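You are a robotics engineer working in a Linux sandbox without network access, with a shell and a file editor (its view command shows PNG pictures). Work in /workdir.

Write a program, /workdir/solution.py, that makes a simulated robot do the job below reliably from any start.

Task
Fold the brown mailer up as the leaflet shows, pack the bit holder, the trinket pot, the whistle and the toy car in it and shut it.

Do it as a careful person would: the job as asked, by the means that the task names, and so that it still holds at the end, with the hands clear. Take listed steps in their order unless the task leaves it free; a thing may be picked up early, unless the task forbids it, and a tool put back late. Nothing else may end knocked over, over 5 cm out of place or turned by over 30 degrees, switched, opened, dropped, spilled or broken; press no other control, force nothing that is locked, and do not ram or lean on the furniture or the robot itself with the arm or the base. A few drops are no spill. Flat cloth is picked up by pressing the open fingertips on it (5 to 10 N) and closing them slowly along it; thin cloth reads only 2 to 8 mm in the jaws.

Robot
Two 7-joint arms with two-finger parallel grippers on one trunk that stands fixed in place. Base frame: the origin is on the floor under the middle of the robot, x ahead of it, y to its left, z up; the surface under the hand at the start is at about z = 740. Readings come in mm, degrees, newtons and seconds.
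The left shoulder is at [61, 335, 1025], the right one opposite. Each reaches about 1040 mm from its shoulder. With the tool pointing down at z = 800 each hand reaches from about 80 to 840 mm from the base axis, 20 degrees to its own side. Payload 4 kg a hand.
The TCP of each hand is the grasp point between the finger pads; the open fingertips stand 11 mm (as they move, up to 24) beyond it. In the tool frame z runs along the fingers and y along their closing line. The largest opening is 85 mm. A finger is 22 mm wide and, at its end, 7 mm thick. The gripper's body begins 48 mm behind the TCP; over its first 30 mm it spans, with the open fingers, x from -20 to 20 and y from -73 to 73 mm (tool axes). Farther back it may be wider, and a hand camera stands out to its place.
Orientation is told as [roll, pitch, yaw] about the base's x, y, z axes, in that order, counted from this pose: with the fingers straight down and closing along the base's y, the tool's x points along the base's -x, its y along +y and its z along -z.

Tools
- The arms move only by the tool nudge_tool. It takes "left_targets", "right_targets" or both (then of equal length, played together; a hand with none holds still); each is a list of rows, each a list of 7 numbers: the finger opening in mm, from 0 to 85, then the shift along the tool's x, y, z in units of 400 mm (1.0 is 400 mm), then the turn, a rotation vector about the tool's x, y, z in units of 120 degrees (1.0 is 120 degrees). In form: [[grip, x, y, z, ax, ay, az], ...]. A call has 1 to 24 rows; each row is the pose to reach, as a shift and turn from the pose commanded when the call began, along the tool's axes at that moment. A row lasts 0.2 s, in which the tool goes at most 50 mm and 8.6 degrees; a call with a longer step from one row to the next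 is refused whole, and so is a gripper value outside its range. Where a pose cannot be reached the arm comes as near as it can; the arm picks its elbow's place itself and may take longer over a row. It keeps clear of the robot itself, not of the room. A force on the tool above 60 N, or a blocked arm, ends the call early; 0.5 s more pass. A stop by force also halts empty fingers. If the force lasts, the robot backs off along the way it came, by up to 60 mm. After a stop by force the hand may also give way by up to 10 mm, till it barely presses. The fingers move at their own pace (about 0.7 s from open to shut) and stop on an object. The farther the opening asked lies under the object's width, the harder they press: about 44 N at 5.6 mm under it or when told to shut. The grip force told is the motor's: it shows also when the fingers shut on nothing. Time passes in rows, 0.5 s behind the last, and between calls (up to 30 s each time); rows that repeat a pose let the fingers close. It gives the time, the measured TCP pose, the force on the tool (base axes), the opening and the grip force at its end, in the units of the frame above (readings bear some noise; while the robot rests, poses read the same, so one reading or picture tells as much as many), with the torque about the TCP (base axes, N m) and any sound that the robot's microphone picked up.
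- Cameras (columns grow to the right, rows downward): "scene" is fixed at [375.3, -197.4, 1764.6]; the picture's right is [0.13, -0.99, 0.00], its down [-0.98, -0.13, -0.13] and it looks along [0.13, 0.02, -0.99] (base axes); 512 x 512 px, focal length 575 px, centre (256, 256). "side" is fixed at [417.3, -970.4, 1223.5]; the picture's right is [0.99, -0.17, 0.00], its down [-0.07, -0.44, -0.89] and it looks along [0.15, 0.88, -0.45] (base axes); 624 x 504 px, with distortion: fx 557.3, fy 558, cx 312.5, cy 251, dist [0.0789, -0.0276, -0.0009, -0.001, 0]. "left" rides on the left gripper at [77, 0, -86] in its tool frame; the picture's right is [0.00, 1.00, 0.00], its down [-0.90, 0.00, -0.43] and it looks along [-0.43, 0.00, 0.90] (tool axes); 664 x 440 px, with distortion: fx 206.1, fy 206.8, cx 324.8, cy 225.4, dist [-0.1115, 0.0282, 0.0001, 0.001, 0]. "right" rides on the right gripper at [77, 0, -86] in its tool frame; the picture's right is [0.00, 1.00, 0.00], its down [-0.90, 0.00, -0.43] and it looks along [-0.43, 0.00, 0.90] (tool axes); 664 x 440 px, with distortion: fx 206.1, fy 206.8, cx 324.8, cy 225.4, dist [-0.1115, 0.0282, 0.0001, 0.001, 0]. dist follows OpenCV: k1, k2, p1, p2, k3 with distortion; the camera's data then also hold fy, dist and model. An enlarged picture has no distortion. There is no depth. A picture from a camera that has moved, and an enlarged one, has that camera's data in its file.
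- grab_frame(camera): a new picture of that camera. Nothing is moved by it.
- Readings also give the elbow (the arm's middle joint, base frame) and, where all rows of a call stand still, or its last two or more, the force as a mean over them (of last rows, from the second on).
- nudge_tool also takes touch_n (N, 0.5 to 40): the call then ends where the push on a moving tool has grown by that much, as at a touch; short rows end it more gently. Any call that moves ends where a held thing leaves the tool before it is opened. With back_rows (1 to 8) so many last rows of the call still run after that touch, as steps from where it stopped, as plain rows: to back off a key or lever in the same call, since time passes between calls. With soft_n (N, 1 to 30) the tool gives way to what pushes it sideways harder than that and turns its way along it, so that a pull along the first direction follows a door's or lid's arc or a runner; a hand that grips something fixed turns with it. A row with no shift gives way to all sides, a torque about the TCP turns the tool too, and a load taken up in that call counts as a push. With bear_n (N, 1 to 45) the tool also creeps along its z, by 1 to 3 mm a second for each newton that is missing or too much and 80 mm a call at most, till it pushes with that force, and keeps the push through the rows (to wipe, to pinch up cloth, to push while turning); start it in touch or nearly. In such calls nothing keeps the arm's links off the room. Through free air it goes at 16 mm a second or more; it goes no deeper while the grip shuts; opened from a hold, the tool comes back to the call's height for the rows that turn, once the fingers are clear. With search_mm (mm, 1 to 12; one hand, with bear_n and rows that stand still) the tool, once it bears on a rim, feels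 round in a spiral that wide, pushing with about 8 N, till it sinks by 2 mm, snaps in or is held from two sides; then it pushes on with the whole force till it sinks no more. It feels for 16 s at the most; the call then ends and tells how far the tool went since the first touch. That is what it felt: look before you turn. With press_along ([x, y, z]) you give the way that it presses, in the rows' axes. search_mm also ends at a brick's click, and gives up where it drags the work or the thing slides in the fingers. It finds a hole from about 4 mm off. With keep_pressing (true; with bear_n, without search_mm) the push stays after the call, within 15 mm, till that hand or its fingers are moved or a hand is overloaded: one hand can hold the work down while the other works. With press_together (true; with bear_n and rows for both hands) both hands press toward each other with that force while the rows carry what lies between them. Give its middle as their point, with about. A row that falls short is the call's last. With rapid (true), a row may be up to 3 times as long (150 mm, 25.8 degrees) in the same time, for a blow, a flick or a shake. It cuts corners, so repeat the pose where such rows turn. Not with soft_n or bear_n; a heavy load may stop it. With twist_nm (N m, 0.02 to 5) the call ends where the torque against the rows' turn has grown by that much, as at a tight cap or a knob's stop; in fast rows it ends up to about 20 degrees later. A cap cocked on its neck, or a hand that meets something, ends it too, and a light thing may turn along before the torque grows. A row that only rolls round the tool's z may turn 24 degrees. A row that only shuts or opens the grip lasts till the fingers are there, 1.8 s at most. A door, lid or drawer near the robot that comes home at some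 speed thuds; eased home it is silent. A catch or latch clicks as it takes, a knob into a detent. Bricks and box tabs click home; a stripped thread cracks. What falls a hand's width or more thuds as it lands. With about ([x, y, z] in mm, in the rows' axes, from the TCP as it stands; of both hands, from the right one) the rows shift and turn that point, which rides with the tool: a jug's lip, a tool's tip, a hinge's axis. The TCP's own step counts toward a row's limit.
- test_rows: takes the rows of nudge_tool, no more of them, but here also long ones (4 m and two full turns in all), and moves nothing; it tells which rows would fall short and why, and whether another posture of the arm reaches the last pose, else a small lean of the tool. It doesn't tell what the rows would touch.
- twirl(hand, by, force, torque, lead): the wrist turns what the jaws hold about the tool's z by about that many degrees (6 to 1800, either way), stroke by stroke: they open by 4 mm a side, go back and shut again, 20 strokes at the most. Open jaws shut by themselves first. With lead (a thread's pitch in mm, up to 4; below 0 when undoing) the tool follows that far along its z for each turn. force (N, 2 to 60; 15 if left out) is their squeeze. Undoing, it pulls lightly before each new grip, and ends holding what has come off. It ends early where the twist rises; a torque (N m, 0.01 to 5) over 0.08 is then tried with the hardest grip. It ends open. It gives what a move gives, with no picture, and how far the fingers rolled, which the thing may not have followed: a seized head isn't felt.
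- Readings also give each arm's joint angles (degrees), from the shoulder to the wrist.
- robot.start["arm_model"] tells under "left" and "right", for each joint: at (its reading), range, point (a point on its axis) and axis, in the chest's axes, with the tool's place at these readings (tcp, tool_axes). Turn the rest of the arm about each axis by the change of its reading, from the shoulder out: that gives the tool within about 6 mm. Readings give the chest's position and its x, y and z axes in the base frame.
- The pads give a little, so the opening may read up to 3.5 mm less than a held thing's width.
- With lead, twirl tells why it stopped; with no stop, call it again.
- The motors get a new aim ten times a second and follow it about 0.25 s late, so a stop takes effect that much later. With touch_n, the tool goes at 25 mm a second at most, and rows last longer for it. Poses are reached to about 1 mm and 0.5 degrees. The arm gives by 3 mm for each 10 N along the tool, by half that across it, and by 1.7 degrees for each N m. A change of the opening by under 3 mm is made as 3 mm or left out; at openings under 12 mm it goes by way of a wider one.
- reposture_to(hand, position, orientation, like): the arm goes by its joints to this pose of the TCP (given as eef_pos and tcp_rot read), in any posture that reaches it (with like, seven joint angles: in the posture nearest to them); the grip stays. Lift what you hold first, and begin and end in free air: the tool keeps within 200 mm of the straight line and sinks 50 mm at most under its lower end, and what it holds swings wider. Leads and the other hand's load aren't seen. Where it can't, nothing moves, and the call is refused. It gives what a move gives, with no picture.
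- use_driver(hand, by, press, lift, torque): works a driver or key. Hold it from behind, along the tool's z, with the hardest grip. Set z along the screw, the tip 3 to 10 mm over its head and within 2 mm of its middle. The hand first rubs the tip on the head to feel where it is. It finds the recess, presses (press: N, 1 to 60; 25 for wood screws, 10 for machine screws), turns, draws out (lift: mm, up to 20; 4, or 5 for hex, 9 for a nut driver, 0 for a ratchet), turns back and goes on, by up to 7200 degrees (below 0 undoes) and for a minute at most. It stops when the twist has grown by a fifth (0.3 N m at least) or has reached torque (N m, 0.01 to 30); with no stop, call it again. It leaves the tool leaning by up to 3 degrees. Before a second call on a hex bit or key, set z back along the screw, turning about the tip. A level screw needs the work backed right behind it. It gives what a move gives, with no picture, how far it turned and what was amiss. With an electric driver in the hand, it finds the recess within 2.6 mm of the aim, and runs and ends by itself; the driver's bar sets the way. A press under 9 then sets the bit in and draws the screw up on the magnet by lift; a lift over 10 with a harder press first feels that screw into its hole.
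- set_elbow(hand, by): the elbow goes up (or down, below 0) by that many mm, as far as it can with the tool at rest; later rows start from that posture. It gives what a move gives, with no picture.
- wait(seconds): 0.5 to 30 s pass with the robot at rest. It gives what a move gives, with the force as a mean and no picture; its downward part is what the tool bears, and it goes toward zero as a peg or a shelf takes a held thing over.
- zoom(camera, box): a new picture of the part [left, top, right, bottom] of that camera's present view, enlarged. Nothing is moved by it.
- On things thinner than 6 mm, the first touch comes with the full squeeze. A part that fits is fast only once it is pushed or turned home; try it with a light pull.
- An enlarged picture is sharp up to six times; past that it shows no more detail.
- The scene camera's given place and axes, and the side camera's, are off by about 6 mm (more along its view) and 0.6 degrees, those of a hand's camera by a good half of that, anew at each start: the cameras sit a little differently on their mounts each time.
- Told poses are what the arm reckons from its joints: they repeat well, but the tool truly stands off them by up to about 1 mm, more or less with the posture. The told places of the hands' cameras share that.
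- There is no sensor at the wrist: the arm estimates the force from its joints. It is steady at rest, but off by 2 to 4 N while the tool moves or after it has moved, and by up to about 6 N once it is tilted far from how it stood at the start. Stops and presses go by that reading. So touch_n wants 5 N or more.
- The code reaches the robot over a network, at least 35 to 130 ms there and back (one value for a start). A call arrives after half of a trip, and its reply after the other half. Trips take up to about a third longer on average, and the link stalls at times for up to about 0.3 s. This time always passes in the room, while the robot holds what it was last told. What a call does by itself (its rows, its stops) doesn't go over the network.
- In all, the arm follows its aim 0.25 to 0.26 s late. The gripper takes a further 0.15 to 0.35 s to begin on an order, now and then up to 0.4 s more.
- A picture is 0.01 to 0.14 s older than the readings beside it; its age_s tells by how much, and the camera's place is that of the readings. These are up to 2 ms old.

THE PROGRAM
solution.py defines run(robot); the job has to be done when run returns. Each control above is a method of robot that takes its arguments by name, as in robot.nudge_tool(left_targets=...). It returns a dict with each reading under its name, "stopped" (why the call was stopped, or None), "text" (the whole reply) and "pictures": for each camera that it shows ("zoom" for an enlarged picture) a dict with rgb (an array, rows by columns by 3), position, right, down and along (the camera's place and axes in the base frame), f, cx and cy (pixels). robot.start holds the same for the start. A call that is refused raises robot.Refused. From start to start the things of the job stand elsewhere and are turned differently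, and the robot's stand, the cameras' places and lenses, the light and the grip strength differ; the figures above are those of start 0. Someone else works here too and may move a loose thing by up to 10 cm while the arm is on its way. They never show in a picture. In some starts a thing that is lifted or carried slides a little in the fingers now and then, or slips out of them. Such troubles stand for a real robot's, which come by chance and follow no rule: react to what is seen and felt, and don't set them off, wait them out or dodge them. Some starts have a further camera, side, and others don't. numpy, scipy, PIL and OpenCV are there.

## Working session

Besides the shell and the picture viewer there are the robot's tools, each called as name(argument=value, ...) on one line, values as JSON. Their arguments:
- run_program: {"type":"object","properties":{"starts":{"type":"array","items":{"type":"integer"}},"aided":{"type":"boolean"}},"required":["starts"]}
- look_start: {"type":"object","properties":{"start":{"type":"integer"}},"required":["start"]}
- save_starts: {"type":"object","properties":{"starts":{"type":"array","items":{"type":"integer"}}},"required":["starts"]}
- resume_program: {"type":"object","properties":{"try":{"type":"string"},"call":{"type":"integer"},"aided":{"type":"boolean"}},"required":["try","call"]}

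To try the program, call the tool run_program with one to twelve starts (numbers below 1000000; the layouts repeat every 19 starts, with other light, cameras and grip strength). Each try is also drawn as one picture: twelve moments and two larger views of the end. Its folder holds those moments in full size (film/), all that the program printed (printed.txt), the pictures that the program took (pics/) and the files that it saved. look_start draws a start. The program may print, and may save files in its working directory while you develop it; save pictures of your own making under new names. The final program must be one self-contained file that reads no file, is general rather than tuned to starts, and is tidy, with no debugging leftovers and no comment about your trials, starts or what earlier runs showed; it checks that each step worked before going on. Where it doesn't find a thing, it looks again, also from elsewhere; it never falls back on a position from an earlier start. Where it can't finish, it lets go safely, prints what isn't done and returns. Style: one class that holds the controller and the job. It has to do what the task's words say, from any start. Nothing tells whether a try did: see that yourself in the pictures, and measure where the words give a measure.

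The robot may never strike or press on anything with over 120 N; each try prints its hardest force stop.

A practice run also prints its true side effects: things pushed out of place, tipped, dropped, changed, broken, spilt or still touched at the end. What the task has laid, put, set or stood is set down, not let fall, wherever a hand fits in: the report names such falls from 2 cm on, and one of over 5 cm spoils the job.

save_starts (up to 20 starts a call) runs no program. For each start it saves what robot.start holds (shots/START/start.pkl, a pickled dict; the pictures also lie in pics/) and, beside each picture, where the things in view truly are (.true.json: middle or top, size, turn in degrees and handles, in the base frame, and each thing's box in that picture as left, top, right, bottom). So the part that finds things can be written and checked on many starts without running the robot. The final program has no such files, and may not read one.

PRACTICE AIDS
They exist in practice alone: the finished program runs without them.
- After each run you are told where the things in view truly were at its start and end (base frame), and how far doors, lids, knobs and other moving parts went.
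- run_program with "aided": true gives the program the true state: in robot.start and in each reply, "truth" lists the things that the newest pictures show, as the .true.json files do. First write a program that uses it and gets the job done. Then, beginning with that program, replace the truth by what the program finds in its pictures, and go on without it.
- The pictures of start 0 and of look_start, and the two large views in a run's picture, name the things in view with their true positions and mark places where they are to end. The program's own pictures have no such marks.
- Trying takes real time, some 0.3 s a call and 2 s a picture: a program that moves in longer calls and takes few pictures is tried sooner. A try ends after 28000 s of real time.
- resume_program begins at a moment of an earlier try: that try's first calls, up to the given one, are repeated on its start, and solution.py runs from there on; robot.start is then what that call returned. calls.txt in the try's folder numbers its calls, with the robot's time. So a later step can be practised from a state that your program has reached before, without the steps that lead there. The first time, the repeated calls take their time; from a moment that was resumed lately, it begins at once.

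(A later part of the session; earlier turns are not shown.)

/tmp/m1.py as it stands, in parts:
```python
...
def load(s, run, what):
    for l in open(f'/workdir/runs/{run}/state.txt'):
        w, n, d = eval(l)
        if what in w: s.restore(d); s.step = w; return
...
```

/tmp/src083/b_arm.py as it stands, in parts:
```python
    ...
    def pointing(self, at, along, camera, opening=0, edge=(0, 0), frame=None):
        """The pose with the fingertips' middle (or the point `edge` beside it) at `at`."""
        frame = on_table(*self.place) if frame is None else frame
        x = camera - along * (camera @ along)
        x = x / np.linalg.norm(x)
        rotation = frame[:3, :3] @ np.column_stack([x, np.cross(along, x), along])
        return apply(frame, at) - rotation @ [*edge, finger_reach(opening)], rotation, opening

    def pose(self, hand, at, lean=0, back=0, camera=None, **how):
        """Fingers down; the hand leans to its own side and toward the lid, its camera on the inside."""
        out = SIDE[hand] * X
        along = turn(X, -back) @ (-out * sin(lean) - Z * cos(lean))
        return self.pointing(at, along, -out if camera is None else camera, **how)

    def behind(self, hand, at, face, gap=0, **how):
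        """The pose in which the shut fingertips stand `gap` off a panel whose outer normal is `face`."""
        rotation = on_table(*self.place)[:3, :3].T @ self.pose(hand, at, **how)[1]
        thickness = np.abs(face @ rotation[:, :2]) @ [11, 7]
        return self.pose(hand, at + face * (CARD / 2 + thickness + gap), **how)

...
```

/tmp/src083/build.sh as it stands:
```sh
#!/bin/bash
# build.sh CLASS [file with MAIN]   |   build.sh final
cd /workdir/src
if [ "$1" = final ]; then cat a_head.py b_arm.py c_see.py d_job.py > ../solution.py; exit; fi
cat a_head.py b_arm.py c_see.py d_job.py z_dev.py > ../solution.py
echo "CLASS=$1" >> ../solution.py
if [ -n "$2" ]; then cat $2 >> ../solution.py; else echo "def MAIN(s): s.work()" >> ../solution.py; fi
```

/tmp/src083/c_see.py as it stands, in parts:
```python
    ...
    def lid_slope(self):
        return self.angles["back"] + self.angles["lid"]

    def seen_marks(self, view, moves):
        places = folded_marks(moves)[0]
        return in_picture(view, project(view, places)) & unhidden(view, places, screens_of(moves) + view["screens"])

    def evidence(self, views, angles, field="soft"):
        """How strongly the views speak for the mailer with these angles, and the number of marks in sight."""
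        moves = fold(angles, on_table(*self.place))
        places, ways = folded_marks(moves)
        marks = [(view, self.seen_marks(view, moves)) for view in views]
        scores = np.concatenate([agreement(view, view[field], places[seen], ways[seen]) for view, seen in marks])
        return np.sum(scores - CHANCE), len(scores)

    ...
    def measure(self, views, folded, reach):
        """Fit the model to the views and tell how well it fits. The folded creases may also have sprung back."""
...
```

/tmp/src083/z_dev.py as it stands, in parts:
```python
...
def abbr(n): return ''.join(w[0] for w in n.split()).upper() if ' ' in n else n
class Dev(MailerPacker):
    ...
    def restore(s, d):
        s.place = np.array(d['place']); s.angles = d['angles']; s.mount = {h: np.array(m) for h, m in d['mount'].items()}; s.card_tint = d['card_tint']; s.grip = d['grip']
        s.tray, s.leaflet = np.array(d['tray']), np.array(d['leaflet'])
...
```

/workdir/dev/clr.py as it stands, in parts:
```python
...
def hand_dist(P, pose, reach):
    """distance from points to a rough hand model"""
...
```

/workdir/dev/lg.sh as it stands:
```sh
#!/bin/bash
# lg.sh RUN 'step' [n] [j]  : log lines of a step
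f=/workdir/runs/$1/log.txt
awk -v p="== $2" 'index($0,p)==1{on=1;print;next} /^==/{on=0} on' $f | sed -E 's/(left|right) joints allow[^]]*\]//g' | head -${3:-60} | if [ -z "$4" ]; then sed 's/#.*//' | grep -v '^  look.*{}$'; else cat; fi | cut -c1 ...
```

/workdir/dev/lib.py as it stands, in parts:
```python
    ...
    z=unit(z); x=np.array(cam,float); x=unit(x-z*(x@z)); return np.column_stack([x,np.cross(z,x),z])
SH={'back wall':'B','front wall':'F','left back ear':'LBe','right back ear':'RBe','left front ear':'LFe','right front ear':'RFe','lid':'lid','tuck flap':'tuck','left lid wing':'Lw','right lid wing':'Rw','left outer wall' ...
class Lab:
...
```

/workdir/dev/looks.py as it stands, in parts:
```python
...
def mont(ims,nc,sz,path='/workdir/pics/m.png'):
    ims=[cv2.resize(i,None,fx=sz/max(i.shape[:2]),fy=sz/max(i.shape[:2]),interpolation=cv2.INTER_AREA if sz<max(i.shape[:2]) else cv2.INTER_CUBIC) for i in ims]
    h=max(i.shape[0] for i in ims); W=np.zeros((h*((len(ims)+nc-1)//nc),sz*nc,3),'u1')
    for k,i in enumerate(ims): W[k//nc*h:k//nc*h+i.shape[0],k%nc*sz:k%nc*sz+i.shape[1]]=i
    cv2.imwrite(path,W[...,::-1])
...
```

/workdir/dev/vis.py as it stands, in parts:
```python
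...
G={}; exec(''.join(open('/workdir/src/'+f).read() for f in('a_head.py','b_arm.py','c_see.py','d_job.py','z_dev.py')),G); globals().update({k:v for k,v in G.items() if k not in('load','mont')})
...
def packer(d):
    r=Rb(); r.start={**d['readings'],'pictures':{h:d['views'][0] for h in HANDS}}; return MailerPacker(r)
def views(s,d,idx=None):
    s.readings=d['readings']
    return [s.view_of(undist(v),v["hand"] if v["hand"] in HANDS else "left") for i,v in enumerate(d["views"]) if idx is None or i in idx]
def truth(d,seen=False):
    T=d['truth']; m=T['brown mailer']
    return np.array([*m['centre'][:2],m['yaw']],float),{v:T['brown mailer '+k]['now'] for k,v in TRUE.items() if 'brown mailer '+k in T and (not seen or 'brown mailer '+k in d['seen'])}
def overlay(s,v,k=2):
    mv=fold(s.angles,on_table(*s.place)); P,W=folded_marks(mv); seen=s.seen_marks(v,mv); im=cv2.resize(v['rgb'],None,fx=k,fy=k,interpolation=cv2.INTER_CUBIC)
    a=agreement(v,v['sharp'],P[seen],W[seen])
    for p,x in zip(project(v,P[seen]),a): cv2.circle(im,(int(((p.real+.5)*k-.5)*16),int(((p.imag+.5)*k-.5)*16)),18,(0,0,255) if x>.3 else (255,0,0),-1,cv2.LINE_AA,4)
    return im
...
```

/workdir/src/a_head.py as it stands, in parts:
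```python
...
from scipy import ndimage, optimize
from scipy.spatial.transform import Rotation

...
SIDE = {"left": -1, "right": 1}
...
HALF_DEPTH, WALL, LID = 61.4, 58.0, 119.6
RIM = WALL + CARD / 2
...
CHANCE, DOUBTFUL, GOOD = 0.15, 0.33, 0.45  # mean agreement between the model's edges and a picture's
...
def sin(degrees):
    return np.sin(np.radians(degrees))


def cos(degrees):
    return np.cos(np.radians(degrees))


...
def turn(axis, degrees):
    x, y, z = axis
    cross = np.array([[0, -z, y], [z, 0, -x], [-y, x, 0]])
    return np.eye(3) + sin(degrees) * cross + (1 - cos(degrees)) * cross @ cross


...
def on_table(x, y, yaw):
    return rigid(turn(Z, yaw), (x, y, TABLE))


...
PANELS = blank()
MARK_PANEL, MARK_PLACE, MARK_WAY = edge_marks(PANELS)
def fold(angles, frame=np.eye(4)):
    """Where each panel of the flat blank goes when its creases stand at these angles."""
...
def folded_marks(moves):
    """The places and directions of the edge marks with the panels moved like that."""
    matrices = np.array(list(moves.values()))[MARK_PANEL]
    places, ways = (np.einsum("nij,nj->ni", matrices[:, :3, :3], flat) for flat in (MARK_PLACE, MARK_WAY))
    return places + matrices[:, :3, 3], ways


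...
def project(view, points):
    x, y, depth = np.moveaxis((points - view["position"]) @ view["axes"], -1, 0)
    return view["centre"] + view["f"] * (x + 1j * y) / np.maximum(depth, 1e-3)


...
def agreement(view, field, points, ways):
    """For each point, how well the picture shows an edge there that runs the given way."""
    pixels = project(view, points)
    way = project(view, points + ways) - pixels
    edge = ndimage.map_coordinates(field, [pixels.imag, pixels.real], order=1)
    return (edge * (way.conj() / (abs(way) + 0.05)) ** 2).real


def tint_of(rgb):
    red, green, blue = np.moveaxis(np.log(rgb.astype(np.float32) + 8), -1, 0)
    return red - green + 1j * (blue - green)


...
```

View /workdir/pics/m.png

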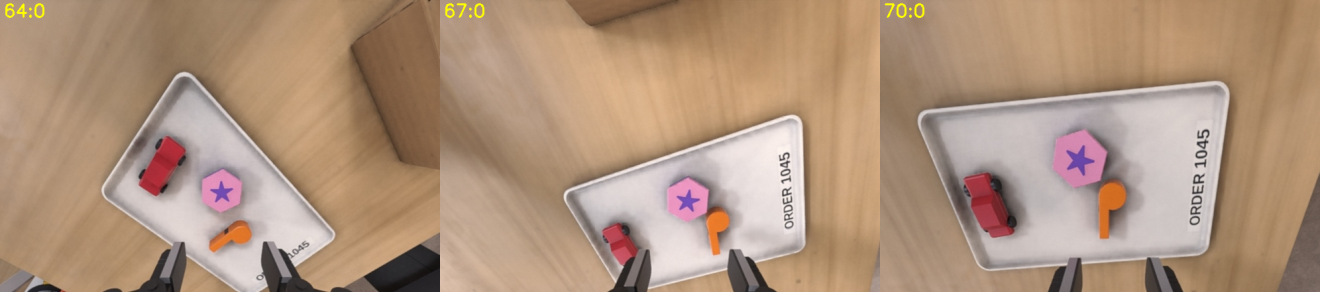

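```bash
cd /workdir; cat > /tmp/t_w.py <<'E'
import sys; sys.path.insert(0,'/workdir/dev')
from vis import *
ims=[]
for run,n,w in (('085_start62',49,'left wing'),('085_start62',52,'left wing'),('085_start109',None,'right wing'),('085_start106',None,'left wing'),('085_start64',None,'left wing')):
    if n is None:
        for n in range(40,80):
            d=load(run,n)
            if w in d.get('folded',{}) and d['folded'][w]==90: break
    d=load(run,n); s=packer(d); Dev.restore(s,d['state']); vs=views(s,d); T=truth(d)[1]
    print(run,n,'est',round(s.angles[w]),round(s.angles['lid']),'true',T[w],T['lid'],T['back'])
    for f in ('soft','sharp'):
      for k in (0,1):
        print(' ',f,k,[round(s.evidence(vs[k:k+1],{**s.angles,w:a},f)[0]-s.evidence(vs[k:k+1],{**s.angles,w:30},f)[0]) for a in range(45,110,5)])
    if len(ims)<4:
      k=0 if 'left' in w else 1
      ims.append(overlay(s,vs[k])); s.angles[w]=T[w]; ims.append(overlay(s,vs[k]))
mont(ims[:2],2,800)
E
python3 /tmp/t_w.py
```

```text
085_start62 49 est 57 -8 true 89.7 -9.4 89.1
  soft 0 [-9, 2, 21, 26, 16, 10, 21, 34, 32, 35, 25, 4, 4]
  soft 1 [-1, -3, -3, -4, -4, -5, -5, -5, -5, -5, -4, -3, -2]
  sharp 0 [-5, -2, 8, 11, 13, 3, 11, 27, 16, 12, 15, 3, 5]
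  sharp 1 [0, -1, -1, -2, -2, -2, -2, -2, -2, -2, -2, -2, -2]
085_start62 52 est 56 -8 true 95.2 -9.4 89.1
  soft 0 [-7, 1, 38, 21, 14, 5, 7, 22, 38, 32, 26, 29, 12]
  soft 1 [-2, -4, -5, -5, -5, -6, -6, -7, -6, -6, -7, -6, -6]
  sharp 0 [-3, 2, 24, 10, 12, 3, 4, 12, 33, 15, 9, 22, 7]
  sharp 1 [-1, -2, -2, -3, -3, -3, -3, -3, -3, -3, -3, -3, -3]
085_start109 64 est 54 -5 true 91.8 -6.6 89.2
  soft 0 [-4, -4, -5, -6, -6, -6, -7, -7, -7, -7, -6, -6, -5]
  soft 1 [-7, 1, 38, 6, 15, 9, -2, 12, 30, 34, 30, 8, -1]
  sharp 0 [-2, -2, -3, -3, -3, -4, -4, -4, -4, -4, -4, -4, -3]
  sharp 1 [-1, 2, 23, 2, 11, 5, -2, 5, 25, 16, 17, 5, 0]
085_start106 50 est 81 -6 true 89.6 -7.8 89.2
  soft 0 [-11, 0, 27, 14, 14, 11, 17, 37, 38, 39, 22, 0, -4]
  soft 1 [-4, -4, -5, -5, -5, -5, -5, -5, -5, -5, -5, -3, -2]
  sharp 0 [-9, -2, 13, 3, 7, 3, 4, 29, 19, 11, 10, -1, -3]
  sharp 1 [-2, -2, -3, -3, -3, -3, -3, -3, -3, -3, -3, -3, -1]
085_start64 50 est 91 -6 true 91.2 -8.2 89.4
  soft 0 [-3, 3, 30, 24, 18, 12, 7, 24, 43, 56, 45, 10, 1]
  soft 1 [-4, -4, -5, -5, -6, -6, -6, -6, -6, -6, -6, -6, -4]
  sharp 0 [-3, 2, 16, 12, 12, 6, 3, 11, 35, 33, 26, 5, 1]
  sharp 1 [-2, -2, -2, -3, -3, -3, -3, -3, -3, -4, -4, -4, -3]
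```

View /workdir/pics/m.png

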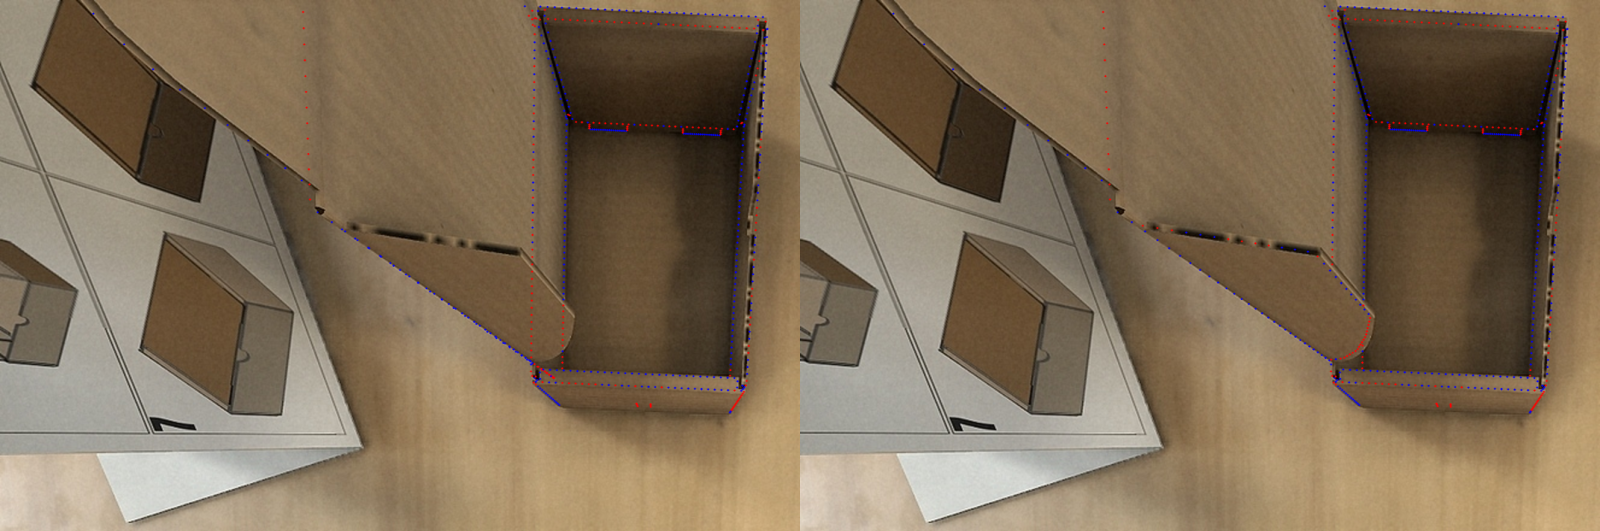

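```bash
cd /workdir; cat dev/clr.py; cat dev/remeasure.py; cat dev/mk.py; sed -n 1,80p dev/kin.py
```

```text
import numpy as np
def hand_dist(P, pose, reach):
    """distance from points to a rough hand model"""
    p,R,g=pose; L=(P-p)@R; x,y=abs(L[:,0]),abs(L[:,1]); s=reach(g)-L[:,2]; z=-L[:,2]
    def box(dx,dy,dz): 
        d=np.c_[dx,dy,dz]; return np.linalg.norm(np.maximum(d,0),axis=1)+np.minimum(d.max(1),0)
    W=np.interp(g,[0,85],[64,73]); half=np.minimum(W,g/2+np.interp(s,[0,6,7,46,72,80],[7,7,13,30,58,64]))
    return np.min([box(x-11,(y-half)*.85,np.maximum(-s,z-60)),box(x-20,y-W,np.maximum(45-z,z-80)),box(x-38,y-48,np.maximum(80-z,z-170)),
                   box(abs(L[:,0]-72)-30,y-25,np.maximum(78-z,z-115))],axis=0)
import sys; sys.path.insert(0,'/workdir/dev')
from vis import *
import glob
for run in sys.argv[1:]:
  for f in sorted(glob.glob(f'/workdir/runs/{run}/look*.pkl')):
    d=pickle.load(open(f,'rb'))
    if not d.get('folded'): continue
    for v in d['views']: v['rgb']=cv2.imdecode(v['rgb'],1)[...,::-1].copy()
    s=packer(d); st=d['state']; s.place=d['place']; s.angles=dict(d['angles']); s.mount={h:np.array(m) for h,m in st['mount'].items()}
    nx=pickle.load(open(f[:-7]+'%03d.pkl'%(int(f[-7:-4])+1),'rb')) if os.path.exists(f[:-7]+'%03d.pkl'%(int(f[-7:-4])+1)) else d
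    V=views(s,d,[0,1]); t=truth(d)[1]; t2=truth(nx)[1]; q=s.measure(V,d['folded'],21)
    if any(min(abs(s.angles[k]-t.get(k,0)),abs(s.angles[k]-t2.get(k,0)))>6 or abs(s.angles[k]-st['angles'][k])>6 for k in d['folded']):
        print(run[4:],f[-7:-4],'%.2f'%q,{abbr(k):'%d|%d/%d'%(s.angles[k],st['angles'][k],t.get(k,-99)) for k in d['folded']})
"""mk.py RUN LOOK 'body' : build Dev with the state saved at that look and this MAIN body"""
import sys,pickle,os,textwrap
d=pickle.load(open(f'/workdir/runs/{sys.argv[1]}/look{int(sys.argv[2]):03d}.pkl','rb'))['state']; d.pop('lens')
open('/tmp/main.py','w').write('def MAIN(s):\n    s.restore(%r)\n'%d+textwrap.indent(textwrap.dedent(sys.argv[3]).strip(),'    ')+'\n')
os.system('/workdir/src/build.sh Dev /tmp/main.py')
"""offline kinematic pass over layouts: python3 dev/kin.py K..."""
import sys,os,json; sys.path.insert(0,'/workdir/dev')
from fake import *
os.makedirs('/tmp/kin',exist_ok=True); os.chdir('/tmp/kin')
g={}; exec(open('/workdir/solution.py').read(),g); globals().update({k:g[k] for k in('on_table','apply','TRAY','SQUARE','THINGS','turn','Z','HANDS','PIVOT')})
class F(Fake):
    def check(s,h,p):
        t=super().check(h,p); s.log[-1]+=(s.who.step,)
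        if t: s.bad.setdefault((s.who.step,h),t[len(h)+14:])
        return ''
class Kin(g['Dev']):
    def keep(s,**k): pass
    def snap(s,*a): return {'hand':'left'}
    def quality(s,*a): return 1
    def remount(s,*a): pass
    def evidence(s,*a): return 0,0
    def search(s,*a):
        m=s.T['brown mailer']; return np.array([*m['centre'][:2],m['yaw']],float)
    def look(s,folded=(),**k): s.angles.update(folded); return []
    def refine(s,*a,**k): pass
    def log(s,*a): pass
    def roll_in(s,h): super().roll_in(h); s.clicks=2
    def things_in(s,*a):
        r={}
        for n in THINGS:
            t=s.T[n]; P=np.array([(x,y,0) for x in np.linspace(-.5,.5,20)*t['size'][0] for y in np.linspace(-.5,.5,10)*t['size'][1]]); P=apply(on_table(*t['centre'][:2],t['yaw']),P)[:,:2]
            if n not in s.done: r[n]=(P,P.mean(0))
        return r
    done=()
    def opening(s,h): return THINGS[s.now][1] if getattr(s,'now',0) and s.grip[h]==0 and h=='left' else super().opening(h)
    def carry(s,n): s.now=n; super().carry(n); s.done+=(n,); s.now=None
    def packed(s): s.retire('left','right'); return dict.fromkeys(s.done,0)
g['from_above']=lambda *a:(np.ones((2,2,3)),np.ones((2,2),bool))
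if os.environ.get('LIKE'): g['POSTURE']['left']=eval(os.environ['LIKE'])
for k in map(int,sys.argv[1:]):
    f=F(k); f.bad={}; s=Kin(f); f.who=s
    b,c=np.array(s.T['bit holder']['centre']),np.array(s.T['toy car']['centre']); tray=(b+c)[:2]/2-[5,0]
    g['find_pale']=lambda v,o,*a: tray+np.array(TRAY[:4])*(1,1.08) if o is TRAY else tray+np.c_[np.full(133,float(os.environ.get('LEAF',275))),np.linspace(-160,-560,133)]
    s.work(); E={}; J={}
    for n,h,q,P,st in f.log:
        if h=='left' and P[3][0]>tray[0]-300: E[st]=max(E.get(st,-999),P[3][1]-tray[1])
    print(k,'t',int(f.t),'tray',tray,'elbow>120:',{a:int(b) for a,b in E.items() if b>120},'bad',f.bad)
    if os.environ.get("V"): print('   place',s.place,'min q6',{st[8:]:(int(min(q[5] for n,h,q,P,t in f.log if h=='right' and t==st)),int(max(q[6] for n,h,q,P,t in f.log if h=='right' and t==st))) for st in dict.fromkeys(x[4] for x in f.log if x[1]=='right') if min(q[5] for n,h,q,P,t in f.log if h=='right' and t==st)<15})
```

```bash
cd /workdir; cat > /tmp/t_c.py <<'E'
import sys; sys.path.insert(0,'/workdir/dev')
from vis import *
from clr import hand_dist
d=load('085_start97',55); s=packer(d); Dev.restore(s,d['state'])
def pts(names,lid):
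    a={**s.angles,'lid':lid,'back':89,'left wing':90,'right wing':90}; P=folded_marks(fold(a,on_table(*s.place)))[0]
    return P[np.isin(MARK_PANEL,[list(PANELS).index(n) for n in names])]
def handpts(pose):
    p,R,g=pose; G=np.stack(np.meshgrid(np.arange(-40,105,6),np.arange(-66,67,6),np.arange(-170,25,6)),-1).reshape(-1,3); W=p+G@R.T
    return W[hand_dist(W,pose,finger_reach)<=0]
hand='right'; out=SIDE[hand]*X; s.angles['lid']=-8
def at(angle, gap=0):
    lid = turn(X, s.lid_slope()); up, inward = lid @ Y, lid @ Z
    tip = (np.array([0, HALF_DEPTH + 4, RIM]) + out * 87.5 + up * np.interp(angle, [0, 130], [32, 48]) + np.interp(angle, [90, 140], [30, 36]) * (out * cos(angle) + inward * sin(angle)))
    return s.behind(hand, tip, out * sin(angle) - inward * cos(angle), gap, lean=np.interp(angle, [50, 150], [38, 25]), back=np.interp(angle, [50, 150], [0, -25]))
OH=np.vstack([handpts(at(a)) for a in (120,140,160,172)])
for x,y,lean,back in [(-10,-5,20,0),(-10,-5,20,-8),(-10,-10,20,-8),(-10,-8,20,-12),(-10,0,20,-18),(-10,-5,20,-15),(0,-5,15,-12),(-20,-5,20,-15),(-10,5,20,-20)]:
    r=[]
    for names,lid in ((['left wing'],-4),(['left wing'],-10),(['front'],0),(['left top','left inner'],0)):
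        r.append(min(hand_dist(pts(names,lid),s.pose('left',(x,y,z),lean,back),finger_reach).min() for z in range(6,130,8)))
    print((x,y,lean,back),np.round(r),'other hand',round(hand_dist(OH,s.pose('left',(x,y,6),lean,back),finger_reach).min()))
E
python3 /tmp/t_c.py; for r in runs/085*; do echo $r $(awk '/== folding the right wing/{on=1} /== folding the tuck/{on=0} on' $r/log.txt | grep -oE ' (lid|LW)=-?[0-9]+' | head -8); done
```

```text
(-10, -5, 20, 0) [-17. -12.   5.  32.] other hand 12
(-10, -5, 20, -8) [-5. -2. -2. 26.] other hand 19
(-10, -10, 20, -8) [-3.  2. -5. 27.] other hand 20
(-10, -8, 20, -12) [ 2.  7. -9. 24.] other hand 20
(-10, 0, 20, -18) [ 4.  9. -9. 19.] other hand 20
(-10, -5, 20, -15) [  4.   9. -10.  22.] other hand 20
(0, -5, 15, -12) [14. 19. -6. 39.] other hand 0
(-20, -5, 20, -15) [  1.   7. -10.  19.] other hand 29
(-10, 5, 20, -20) [  3.   7. -12.  17.] other hand 20
runs/085_start106 lid=-11 lid=-8 LW=88 lid=-5
runs/085_start109 lid=-9 lid=-7 LW=80 lid=-5 lid=-11 lid=-7 lid=-5
runs/085_start58
runs/085_start62
runs/085_start64 lid=-11 lid=-8 LW=90 lid=-6
runs/085_start91 lid=-12 lid=-9 LW=87 lid=-6
runs/085_start92 lid=-13 lid=-10 LW=88 lid=-7
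runs/085_start94 lid=-4 lid=-6 lid=-7 lid=-5 lid=-4 LW=78 lid=-4
runs/085_start95 lid=-10 lid=-8 LW=89 lid=-6
runs/085_start97 lid=-9 lid=-7 LW=78 lid=-4
```

```bash
cd /workdir; python3 - <<'E'
s=open('/tmp/t_c.py').read()
s=s[:s.index('for x,y,lean,back in')]+'''
import itertools
res=[]
W4=pts(['left wing','lid'],-3); F=pts(['front','left top','left inner'],0)
for x,y,lean,back,yaw in itertools.product((-20,-10,0,10),(-25,-15,-5),(10,15,20),(0,-6,-12),(0,30,45,60,90)):
    cam=cos(yaw)*X-sin(yaw)*Y
    P=[s.pose('left',(x,y,z),lean,back,camera=cam) for z in range(6,130,12)]
    r=[min(hand_dist(W4,p,finger_reach).min() for p in P),min(hand_dist(F,p,finger_reach).min() for p in P[:4]),hand_dist(OH[::3],P[0],finger_reach).min()]
    res.append((min(r),(x,y,lean,back,yaw),np.round(r)))
res.sort(key=lambda t:-t[0])
for yaw in (0,30,45,60,90):
    for t in [t for t in res if t[1][4]==yaw][:3]: print(t[1:])
'''
open('/tmp/t_c2.py','w').write(s)
E
python3 /tmp/t_c2.py
```

```text
((-20, -5, 10, -6, 0), array([3., 4., 9.]))
((-20, -15, 10, 0, 0), array([2., 6., 7.]))
((-20, -5, 10, 0, 0), array([ 1., 11.,  4.]))
((-20, -5, 10, 0, 30), array([10., 10., 15.]))
((-10, -5, 10, 0, 30), array([10., 10.,  8.]))
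((-20, -15, 10, 0, 30), array([15.,  7., 21.]))
((-10, -5, 10, 0, 45), array([15.,  9., 18.]))
((0, -5, 10, 0, 45), array([15.,  9., 14.]))
((10, -5, 10, 0, 45), array([15.,  9.,  8.]))
((10, -5, 15, 0, 60), array([12., 10.,  8.]))
((0, -5, 15, 0, 60), array([ 7.,  9., 12.]))
((0, -15, 10, 0, 60), array([23.,  7.,  9.]))
((10, -15, 15, -6, 90), array([17., 17., 15.]))
((10, -5, 15, -12, 90), array([20., 17., 15.]))
((0, -25, 10, 0, 90), array([15., 17., 13.]))
```

```bash
cd /workdir; python3 - <<'E'
s=open('/tmp/t_c.py').read()
s=s[:s.index('for x,y,lean,back in')]+'''
import itertools
def hd(P,pose):
    p,R,g=pose; L=(P-p)@R; cyl=np.hypot(np.maximum(np.hypot(L[:,0],L[:,1])-48,0),np.maximum(0,np.maximum(170+L[:,2],-330-L[:,2])))
    return np.minimum(hand_dist(P,pose,finger_reach),cyl)
def hp(pose):
    p,R,g=pose; G=np.stack(np.meshgrid(np.arange(-48,105,8),np.arange(-72,73,8),np.arange(-330,25,10)),-1).reshape(-1,3); W=p+G@R.T
    return W[hd(W,pose)<=0]
def grasp(lid, lean, opening=0, reach=22):
    flap = turn(X, lean) @ Z
    return s.pointing(np.array([30, HALF_DEPTH + 4, RIM]) + LID * (turn(X, lid) @ Y) + reach * flap, -flap, -X, opening)
OT=np.vstack([hp(grasp(85,0,70,r)) for r in (22,100)]+[hp(grasp(60,10))]); OW=np.vstack([hp(at(a)) for a in (120,140,160,172)])
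res=[]
W4=pts(['left wing','right wing','lid'],-3); F=pts(['front','left top','left inner'],0)
for x,y,lean,back,yaw in [(-10,-5,20,0,0)]+list(itertools.product((-20,-10,0,10),(-25,-15,-5),(10,15,20),(0,-6,-12),(45,60,75,90))):
    cam=cos(yaw)*X-sin(yaw)*Y
    P=[s.pose('left',(x,y,z),lean,back,camera=cam) for z in range(6,130,12)]
    r=[min(hand_dist(W4,p,finger_reach).min() for p in P),min(hand_dist(F,p,finger_reach).min() for p in P[:4]),hd(OW[::3],P[0]).min(),hd(OT[::3],P[0]).min()]
    res.append((min(r[0],r[1]+5,*r[2:]),(x,y,lean,back,yaw),np.round(r)))
print(res[0]); res.sort(key=lambda t:-t[0])
for yaw in (45,60,75,90):
    for t in [t for t in res if t[1][4]==yaw][:4]: print(t[1:])
'''
open('/tmp/t_c2.py','w').write(s)
E
python3 /tmp/t_c2.py
```

```text
(np.float64(-17.048316738397226), (-10, -5, 20, 0, 0), array([-17.,   5.,  13.,  28.]))
((-10, -15, 10, 0, 45), array([23.,  7., 13., 19.]))
((0, -5, 15, 0, 45), array([13.,  5., 18., 11.]))
((10, -5, 15, 0, 45), array([15.,  5., 13.,  9.]))
((-20, -15, 10, 0, 45), array([16.,  4., 18., 19.]))
((-10, -15, 10, 0, 60), array([18.,  6., 12., 19.]))
((-10, -25, 10, 0, 60), array([27.,  6., 15., 29.]))
((-10, -5, 10, 0, 60), array([10.,  6., 11.,  9.]))
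((10, -5, 15, 0, 60), array([12., 10.,  9.,  9.]))
((10, -5, 15, -6, 75), array([15., 16., 15., 29.]))
((0, -5, 10, -12, 75), array([25.,  8., 13., 33.]))
((10, -5, 15, -12, 75), array([25.,  8., 22., 38.]))
((0, -5, 15, -12, 75), array([21.,  8., 31., 46.]))
((10, -5, 15, -12, 90), array([20., 17., 18., 39.]))
((10, -15, 15, -12, 90), array([27., 13., 19., 48.]))
((10, -15, 15, -6, 90), array([17., 17., 18., 31.]))
((10, -25, 15, -6, 90), array([25., 11., 18., 39.]))
```

```bash
cd /workdir; dev/lg.sh 085_start94 'locking the right' 140 | tail -n +28 | grep -E 'look|roll_in|FAILED|lock_side' | sed 's/stopped in.*//' | cut -c1-170 | tail -26
```

```text
[362] 632 roll_in R(94.0,-3.5,32.5|-4,-0,8|82) RBE=74 RFE=75 RO=-6 RT=64 RI=79 box=(520,-140,-93,1) 
[363] 633 roll_in R(118.5,-5.0,109.7|1,0,-0|85) RW=5 RI=32 box=(520,-140,-93,6) 
  look 52 q [0.4, 0.39] [520.7, -137.5, -92.8] err [-2.4, -0.4, 0.2] {RO=47, RT=38, RI=107/32, front=89/91, back=91/91, lid=-19/-16} 7.6s
  look 53 q [0.53] [517.0, -133.0, -91.4] err [1.0, 0.0, -0.4] {RO=36, RT=56/62, RI=120/32, front=77, back=91, lid=-17} 3.8s
FAILED locking the right inner wall
  look 54 q [0.57] [517.0, -133.4, -91.3] err [1.4, 0.1, -0.3] {} 1.3s
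  look 55 q [0.45] [517.6, -133.7, -91.2] err [1.7, 0.7, -0.2] {} 0.8s
[384] 664 roll_in R(177.6,-3.9,46.9|-1,-1,1|48) RO=6 box=(517,-133,-91,0) 
[385] 670 roll_in R(79.7,-3.0,54.4|1,-1,2|49) RBE=81 RFE=81 RO=15 RI=48 
[386] 673 roll_in R(86.2,-3.5,12.7|1,1,3|32) RBE=94 RFE=94 RO=0 RT=108 RI=71 
[387] 676 roll_in R(93.7,-3.5,12.4|1,1,0|12) RO=2 RI=70 
[388] 678 roll_in R(94.3,-3.2,12.3|-0,1,0|4) RBE=90 RFE=90 RO=0 RT=99 RI=80 
[389] 682 roll_in R(94.3,-3.3,7.2|1,-6,27|4) RI=84 
[390] 682 roll_in R(94.3,-3.2,7.6|-2,1,6|4)  
[391] 684 roll_in R(94.3,-3.6,8.5|1,1,3|15) RBE=91 RFE=91 RT=101 RI=83 
[392] 686 roll_in R(94.8,42.3,24.6|2,0,2|16) RBE=93 RFE=93 RO=6 RT=104 RI=80 
[393] 688 roll_in R(95.0,42.3,13.1|1,-1,12|16) RO=0 RT=106 RI=77 
[394] 690 roll_in R(93.9,43.2,13.2|1,-2,14|3) RBE=91 RFE=91 RT=100 RI=83 
[395] 693 roll_in R(93.9,43.5,12.6|3,-12,42|3)  
[396] 695 roll_in R(93.4,42.9,13.4|0,0,3|22) RT=101 RI=82 
[397] 696 roll_in R(95.2,42.9,22.3|0,-0,1|22) RBE=93 RFE=93 RO=6 RT=103 RI=80 
[398] 698 roll_in R(94.9,42.1,16.7|1,1,2|40) RO=5 RT=104 RI=79 
[399] 700 roll_in R(96.3,-3.6,29.7|2,-0,2|85) RBE=94 RFE=94 RO=6 RT=105 RI=78 
[400] 702 roll_in R(117.4,-3.4,110.2|0,1,-0|85)  
  look 56 q [0.44, 0.45] [517.5, -134.3, -91.2] err [1.3, 0.5, -0.2] {RO=39, RT=93, RI=89, front=74/91, back=91/90, lid=-17/-15} 9.3s
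  look 57 q [0.53] [514.7, -131.7, -91.2] err [0.7, -0.3, -0.2] {RO=93, RT=94/105, RI=91/77, front=77, back=91, lid=-17} 3.8s
```

```bash
cd /workdir; for r in runs/08[35]*; do echo $r $(grep -E '^== lock|click|FAILED lock' $r/log.txt | sed -E 's/^== locking the (.).*/|\1/; s/^FAILED.*/F/; s/^\[[0-9]+\] [0-9]+ ([a-z_]+).*heard: ([a-z, ]*).*/\1:\2/' | sed 's/click/c/g'); done; dev/lg.sh 085_start109 'locking the right' 140 | tail -n +20 | grep -E 'look|roll_in|FAILED|lock_side' | sed 's/stopped in.*//' | cut -c1-150 | head -34
```

```text
runs/083_start58 |l roll_in:c, c |r roll_in:c, c
runs/083_start60 |l roll_in:c, c |r roll_in:c, c
runs/083_start61 |l roll_in:c, c |r roll_in:c, c
runs/083_start62 |l roll_in:c, c |r roll_in:c, c
runs/083_start64 |l roll_in:c, c |r F F F F
runs/083_start66 |l roll_in:c, c |r roll_in:c, c
runs/083_start67 |l roll_in:c, c |r roll_in:c, c
runs/083_start69 |l roll_in:c, c |r roll_in:c, c
runs/085_start106 |l roll_in:c, c |r roll_in:c, c
runs/085_start109 |l roll_in:c, c |r F roll_in:c, c
runs/085_start58 |l F F F F
runs/085_start62 |l roll_in:c, c |r roll_in:c, c
runs/085_start64 |l roll_in:c, c |r roll_in:c, c
runs/085_start91 |l roll_in:c, c |r roll_in:c, c
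runs/085_start92 |l roll_in:c, c |r roll_in:c, c
runs/085_start94 |l F roll_in:c, c |r F
runs/085_start95 |l roll_in:c, c |r roll_in:c, c
runs/085_start97 |l roll_in:c, c |r roll_in:c, c
[336] 544 roll_in R(95.4,-2.6,6.3|0,1,0|9)  
[337] 545 roll_in R(94.9,-4.0,7.8|-3,-1,-1|16) RT=53 RI=122 box=(520,-140,-93,0) 
[338] 548 roll_in R(94.4,41.7,25.2|-4,-1,1|16) RT=48 RI=124 box=(521,-140,-92,0) 
[339] 550 roll_in R(94.2,41.4,14.5|-4,-5,17|14) RT=70 RI=106 
[340] 552 roll_in R(95.9,41.6,14.6|-3,-5,17|10) RI=110 
[341] 554 roll_in R(95.9,41.8,14.2|-1,-11,43|10) RT=72 RI=108 
[342] 557 roll_in R(96.3,40.8,14.6|-2,1,0|22) RT=70 RI=109 
[343] 558 roll_in R(94.4,41.1,23.4|-4,-1,-2|22) LT=83 RO=89 RT=60 RI=110 
[344] 559 roll_in R(95.2,42.4,18.5|-4,1,2|41) RBE=89 RFE=89 RT=56 RI=106 
[345] 561 roll_in R(96.8,-3.7,30.8|-2,-1,-3|85) LI=96 RBE=85 RFE=85 RO=48 RT=38 RI=76 box=(520,-141,-93,0) 
[346] 563 roll_in R(118.3,-4.1,110.7|-2,0,-2|85)  
  look 50 q [0.71] [518.4, -141.8, -93.1] err [0.9, -1.6, -0.1] {RO=49, RT=43, RI=69, front=88/88, back=89/88, lid=-16/-16} 2.7s
  look 51 q [0.63] [516.0, -138.1, -92.6] err [0.2, -2.0, -0.6] {RO=47/48, RT=49/38, RI=66/76, front=74, back=88, lid=-16} 2.4s
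FAILED locking the right inner wall
  look 52 q [0.64] [516.3, -138.1, -92.5] err [0.2, -1.7, -0.5] {} 1.0s
  look 53 q [0.59] [516.1, -138.6, -92.6] err [0.7, -1.8, -0.6] {} 0.5s
[364] 586 roll_in R(178.2,-4.0,46.2|-3,0,-1|48)  
[365] 592 roll_in R(79.8,-3.1,54.1|-2,-0,-2|48) LT=84 RBE=89 RFE=89 RO=84 RT=41 box=(518,-138,-92,1) 
[366] 595 roll_in R(85.6,-3.8,11.8|-4,-1,-1|32) RO=88 RT=52 RI=105 box=(518,-138,-92,0) 
[367] 599 roll_in R(93.3,-3.7,12.2|-3,-2,-1|12) RBE=90 RFE=90 RO=90 RT=56 RI=120 
[368] 600 roll_in R(94.5,-3.6,11.8|-4,-2,-1|9) RT=59 RI=121 box=(518,-138,-93,0) 
[369] 604 roll_in R(94.3,-2.1,6.3|-2,-7,22|9) RT=62 RI=118 
[370] 604 roll_in R(94.3,-2.2,6.2|-3,0,0|9) RI=117 
[371] 606 roll_in R(94.8,-4.0,7.8|-3,-3,-2|16) RT=60 RI=116 
[372] 608 roll_in R(94.9,41.9,24.8|-5,0,-2|16) RT=57 RI=118 
[373] 610 roll_in R(93.9,41.8,14.4|-3,-3,16|14) RT=70 RI=107 
[374] 612 roll_in R(94.9,42.1,14.6|-3,-3,16|9) RI=110 
[375] 614 roll_in R(95.0,42.2,13.0|1,-9,43|10) RT=81 RI=99 heard: click, click 
[376] 617 roll_in R(95.1,40.7,13.7|-3,0,-2|22) RT=80 
[377] 618 roll_in R(95.2,42.3,22.6|-2,-0,-2|22)  
[378] 619 roll_in R(94.8,41.7,16.5|-3,-0,-2|40)  
[379] 621 roll_in R(96.6,-4.9,29.5|-1,0,-1|85)  
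[380] 623 roll_in R(117.5,-5.3,109.1|-1,0,-1|85)  
  look 54 q [0.54] [515.8, -139.7, -92.7] err [1.8, -2.1, 0.3] {RO=70, RT=88, RI=71, front=76/89, back=89/89, lid=-14/-16} 2.5s
```

```bash
cd /workdir; cp -r src /tmp/src085; python3 - <<'E'
p='src/c_see.py'; s=open(p).read()
old=s[s.index("        marks = [(view, self.seen_marks(view, moves)) for view in views]\n        scores"):s.index("    def quality")]
new='''        total = count = 0
        for view in views:
            seen = self.seen_marks(view, moves)
            shares = shares_of(project(view, places[seen]), 4 * view["scale"])
            total += shares @ (agreement(view, view[field], places[seen], ways[seen]) - CHANCE)
            count += shares.sum()
        return total, count

'''
s=s.replace(old,new); open(p,'w').write(s)
p='src/a_head.py'; s=open(p).read()
s=s.replace("from scipy.spatial.transform","from scipy.spatial import KDTree\nfrom scipy.spatial.transform")
s=s.replace('''def tint_of(rgb):''','''def shares_of(pixels, spacing):
    """Weights that let marks which crowd together in a picture count as one."""
    points = np.column_stack([pixels.real, pixels.imag])
    return 1 / np.maximum(0, 1 - KDTree(points).query(points, k=6)[0] / spacing).sum(axis=1)


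def tint_of(rgb):''')
open(p,'w').write(s)
E
cat > dev/remeasure.py <<'E'
import sys; sys.path.insert(0,'/workdir/dev')
from vis import *
import glob
Q=[]
for run in sys.argv[1:]:
  for f in sorted(glob.glob(f'/workdir/runs/{run}/look*.pkl')):
    d=pickle.load(open(f,'rb'))
    if not d.get('folded'): continue
    for v in d['views']: v['rgb']=cv2.imdecode(v['rgb'],1)[...,::-1].copy()
    s=packer(d); st=d['state']; s.place=d['place']; s.angles=dict(d['angles']); s.mount={h:np.array(m) for h,m in st['mount'].items()}
    nx=pickle.load(open(f[:-7]+'%03d.pkl'%(int(f[-7:-4])+1),'rb')) if os.path.exists(f[:-7]+'%03d.pkl'%(int(f[-7:-4])+1)) else d
    V=views(s,d,[0,1]); t=truth(d)[1]; t2=truth(nx)[1]; q=s.measure(V,d['folded'],21); Q.append(q)
    err=lambda A:max(min(abs(A[k]-t.get(k,0)),abs(A[k]-t2.get(k,0))) for k in d['folded'] if not k.endswith(('top','inner')))
    if max(err(s.angles),err(st['angles']))>6:
        print(run[4:],f[-7:-4],'%.2f'%q,'NEW' if err(s.angles)>6 else '   ','OLD' if err(st['angles'])>6 else '   ',{abbr(k):'%d|%d/%d'%(s.angles[k],st['angles'][k],t.get(k,-99)) for k in d['folded']},flush=True)
print('n',len(Q),'q',np.percentile(Q,[0,5,25,50,95]).round(2))
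E
(python3 dev/remeasure.py 085_start{58,62,64,91,92} > /tmp/rm1.txt 2>&1 &) ; python3 dev/remeasure.py 085_start{94,95,97,106,109} > /tmp/rm2.txt 2>&1; sleep 20; cat /tmp/rm1.txt /tmp/rm2.txt
```

```text
Traceback (most recent call last):
  File "/workdir/dev/remeasure.py", line 14, in <module>
    if max(err(s.angles),err(st['angles']))>6:
           ~~~^^^^^^^^^^
  File "/workdir/dev/remeasure.py", line 13, in <lambda>
    err=lambda A:max(min(abs(A[k]-t.get(k,0)),abs(A[k]-t2.get(k,0))) for k in d['folded'] if not k.endswith(('top','inner')))
                 ~~~^^^^^^^^^^^^^^^^^^^^^^^^^^^^^^^^^^^^^^^^^^^^^^^^^^^^^^^^^^^^^^^^^^^^^^^^^^^^^^^^^^^^^^^^^^^^^^^^^^^^^^^^^
ValueError: max() iterable argument is empty
Traceback (most recent call last):
  File "/workdir/dev/remeasure.py", line 14, in <module>
    if max(err(s.angles),err(st['angles']))>6:
           ~~~^^^^^^^^^^
  File "/workdir/dev/remeasure.py", line 13, in <lambda>
    err=lambda A:max(min(abs(A[k]-t.get(k,0)),abs(A[k]-t2.get(k,0))) for k in d['folded'] if not k.endswith(('top','inner')))
                 ~~~^^^^^^^^^^^^^^^^^^^^^^^^^^^^^^^^^^^^^^^^^^^^^^^^^^^^^^^^^^^^^^^^^^^^^^^^^^^^^^^^^^^^^^^^^^^^^^^^^^^^^^^^^
ValueError: max() iterable argument is empty
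```

```bash
cd /workdir; sed -i "s/    err=lambda A:max(min\(.*\)$/    err=lambda A:max([0]+[min\1/; s/if not k.endswith(('top','inner')))$/if len(d['folded'])==1 or not k.endswith(('top','inner'))])/" dev/remeasure.py; (python3 dev/remeasure.py 085_start{58,62,64,91,92} > /tmp/rm1.txt 2>&1 &) ; python3 dev/remeasure.py 085_start{94,95,97,106,109} > /tmp/rm2.txt 2>&1; sleep 20; cat /tmp/rm1.txt /tmp/rm2.txt | tr -d "'"
```

```text
start62 049 0.61     OLD {LW: 91|57/89, lid: -7|-8/-9}
start62 052 0.62     OLD {LW: 98|56/95, lid: -7|-8/-9}
start62 055 0.60 NEW OLD {LW: 88|56/97, lid: -7|-8/-9}
start62 058 0.60 NEW OLD {LW: 89|55/98, lid: -7|-8/-9}
start64 072 0.56 NEW OLD {lid: 94|94/91, tuck: 66|67/88}
start91 039 0.76     OLD {LO: 90|72/89, LT: 91|64/80, LI: 95|96/99}
start91 040 0.60 NEW     {LO: 77|90/89, LT: 65|89/80, LI: 96|99/99}
start91 072 0.57 NEW OLD {lid: 94|94/90, tuck: 66|66/88}
start92 041 0.68     OLD {LO: 90|73/89, LT: 90|58/80, LI: 94|101/98}
start92 042 0.54 NEW     {LO: 82|89/89, LT: 59|69/80, LI: 102|103/98}
start92 087 0.58 NEW OLD {lid: 95|95/91, tuck: 50|50/88}
n 114 q [0.47 0.54 0.58 0.62 0.74]
start94 052 0.40 NEW OLD {RO: 46|46/-6, RT: 93|37/63, RI: 97|107/32}
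start94 053 0.41 NEW OLD {RO: 37|35/-6, RT: 70|56/62, RI: 117|119/32}
start94 056 0.49 NEW OLD {RO: 78|39/5, RT: 94|93/105, RI: 98|89/77}
start94 057 0.40 NEW OLD {RO: 92|92/5, RT: 107|93/105, RI: 92|90/76}
start94 087 0.01 NEW OLD {lid: 67|1/4, tuck: 60|89/65}
start94 090 0.44 NEW OLD {lid: 9|11/4, tuck: 80|85/65}
start94 096 0.10 NEW OLD {lid: 14|1/4, tuck: 97|86/66}
start95 080 0.63 NEW OLD {lid: 93|93/90, tuck: 52|52/88}
start97 077 0.54     OLD {lid: 8|86/3, tuck: 65|91/66}
start97 080 0.61 NEW OLD {lid: 101|101/-3, tuck: 87|88/72}
start106 040 0.58 NEW OLD {LO: 98|98/89, LT: 91|81/82, LI: 95|94/97}
start106 044 0.58     OLD {RO: 90|97/89, RT: 91|91/83, RI: 97|96/95}
start106 050 0.60     OLD {LW: 89|81/89, lid: -5|-5/-7}
start106 072 0.58 NEW OLD {lid: 94|94/90, tuck: 67|67/88}
start109 054 0.62     OLD {RO: 92|69/89, RT: 91|87/80, RI: 95|71/98}
start109 064 0.65     OLD {RW: 93|54/91, lid: -4|-4/-6}
start109 086 0.50 NEW OLD {lid: 95|95/91, tuck: 47|74/88}
n 130 q [0.01 0.44 0.6  0.64 0.72]
```

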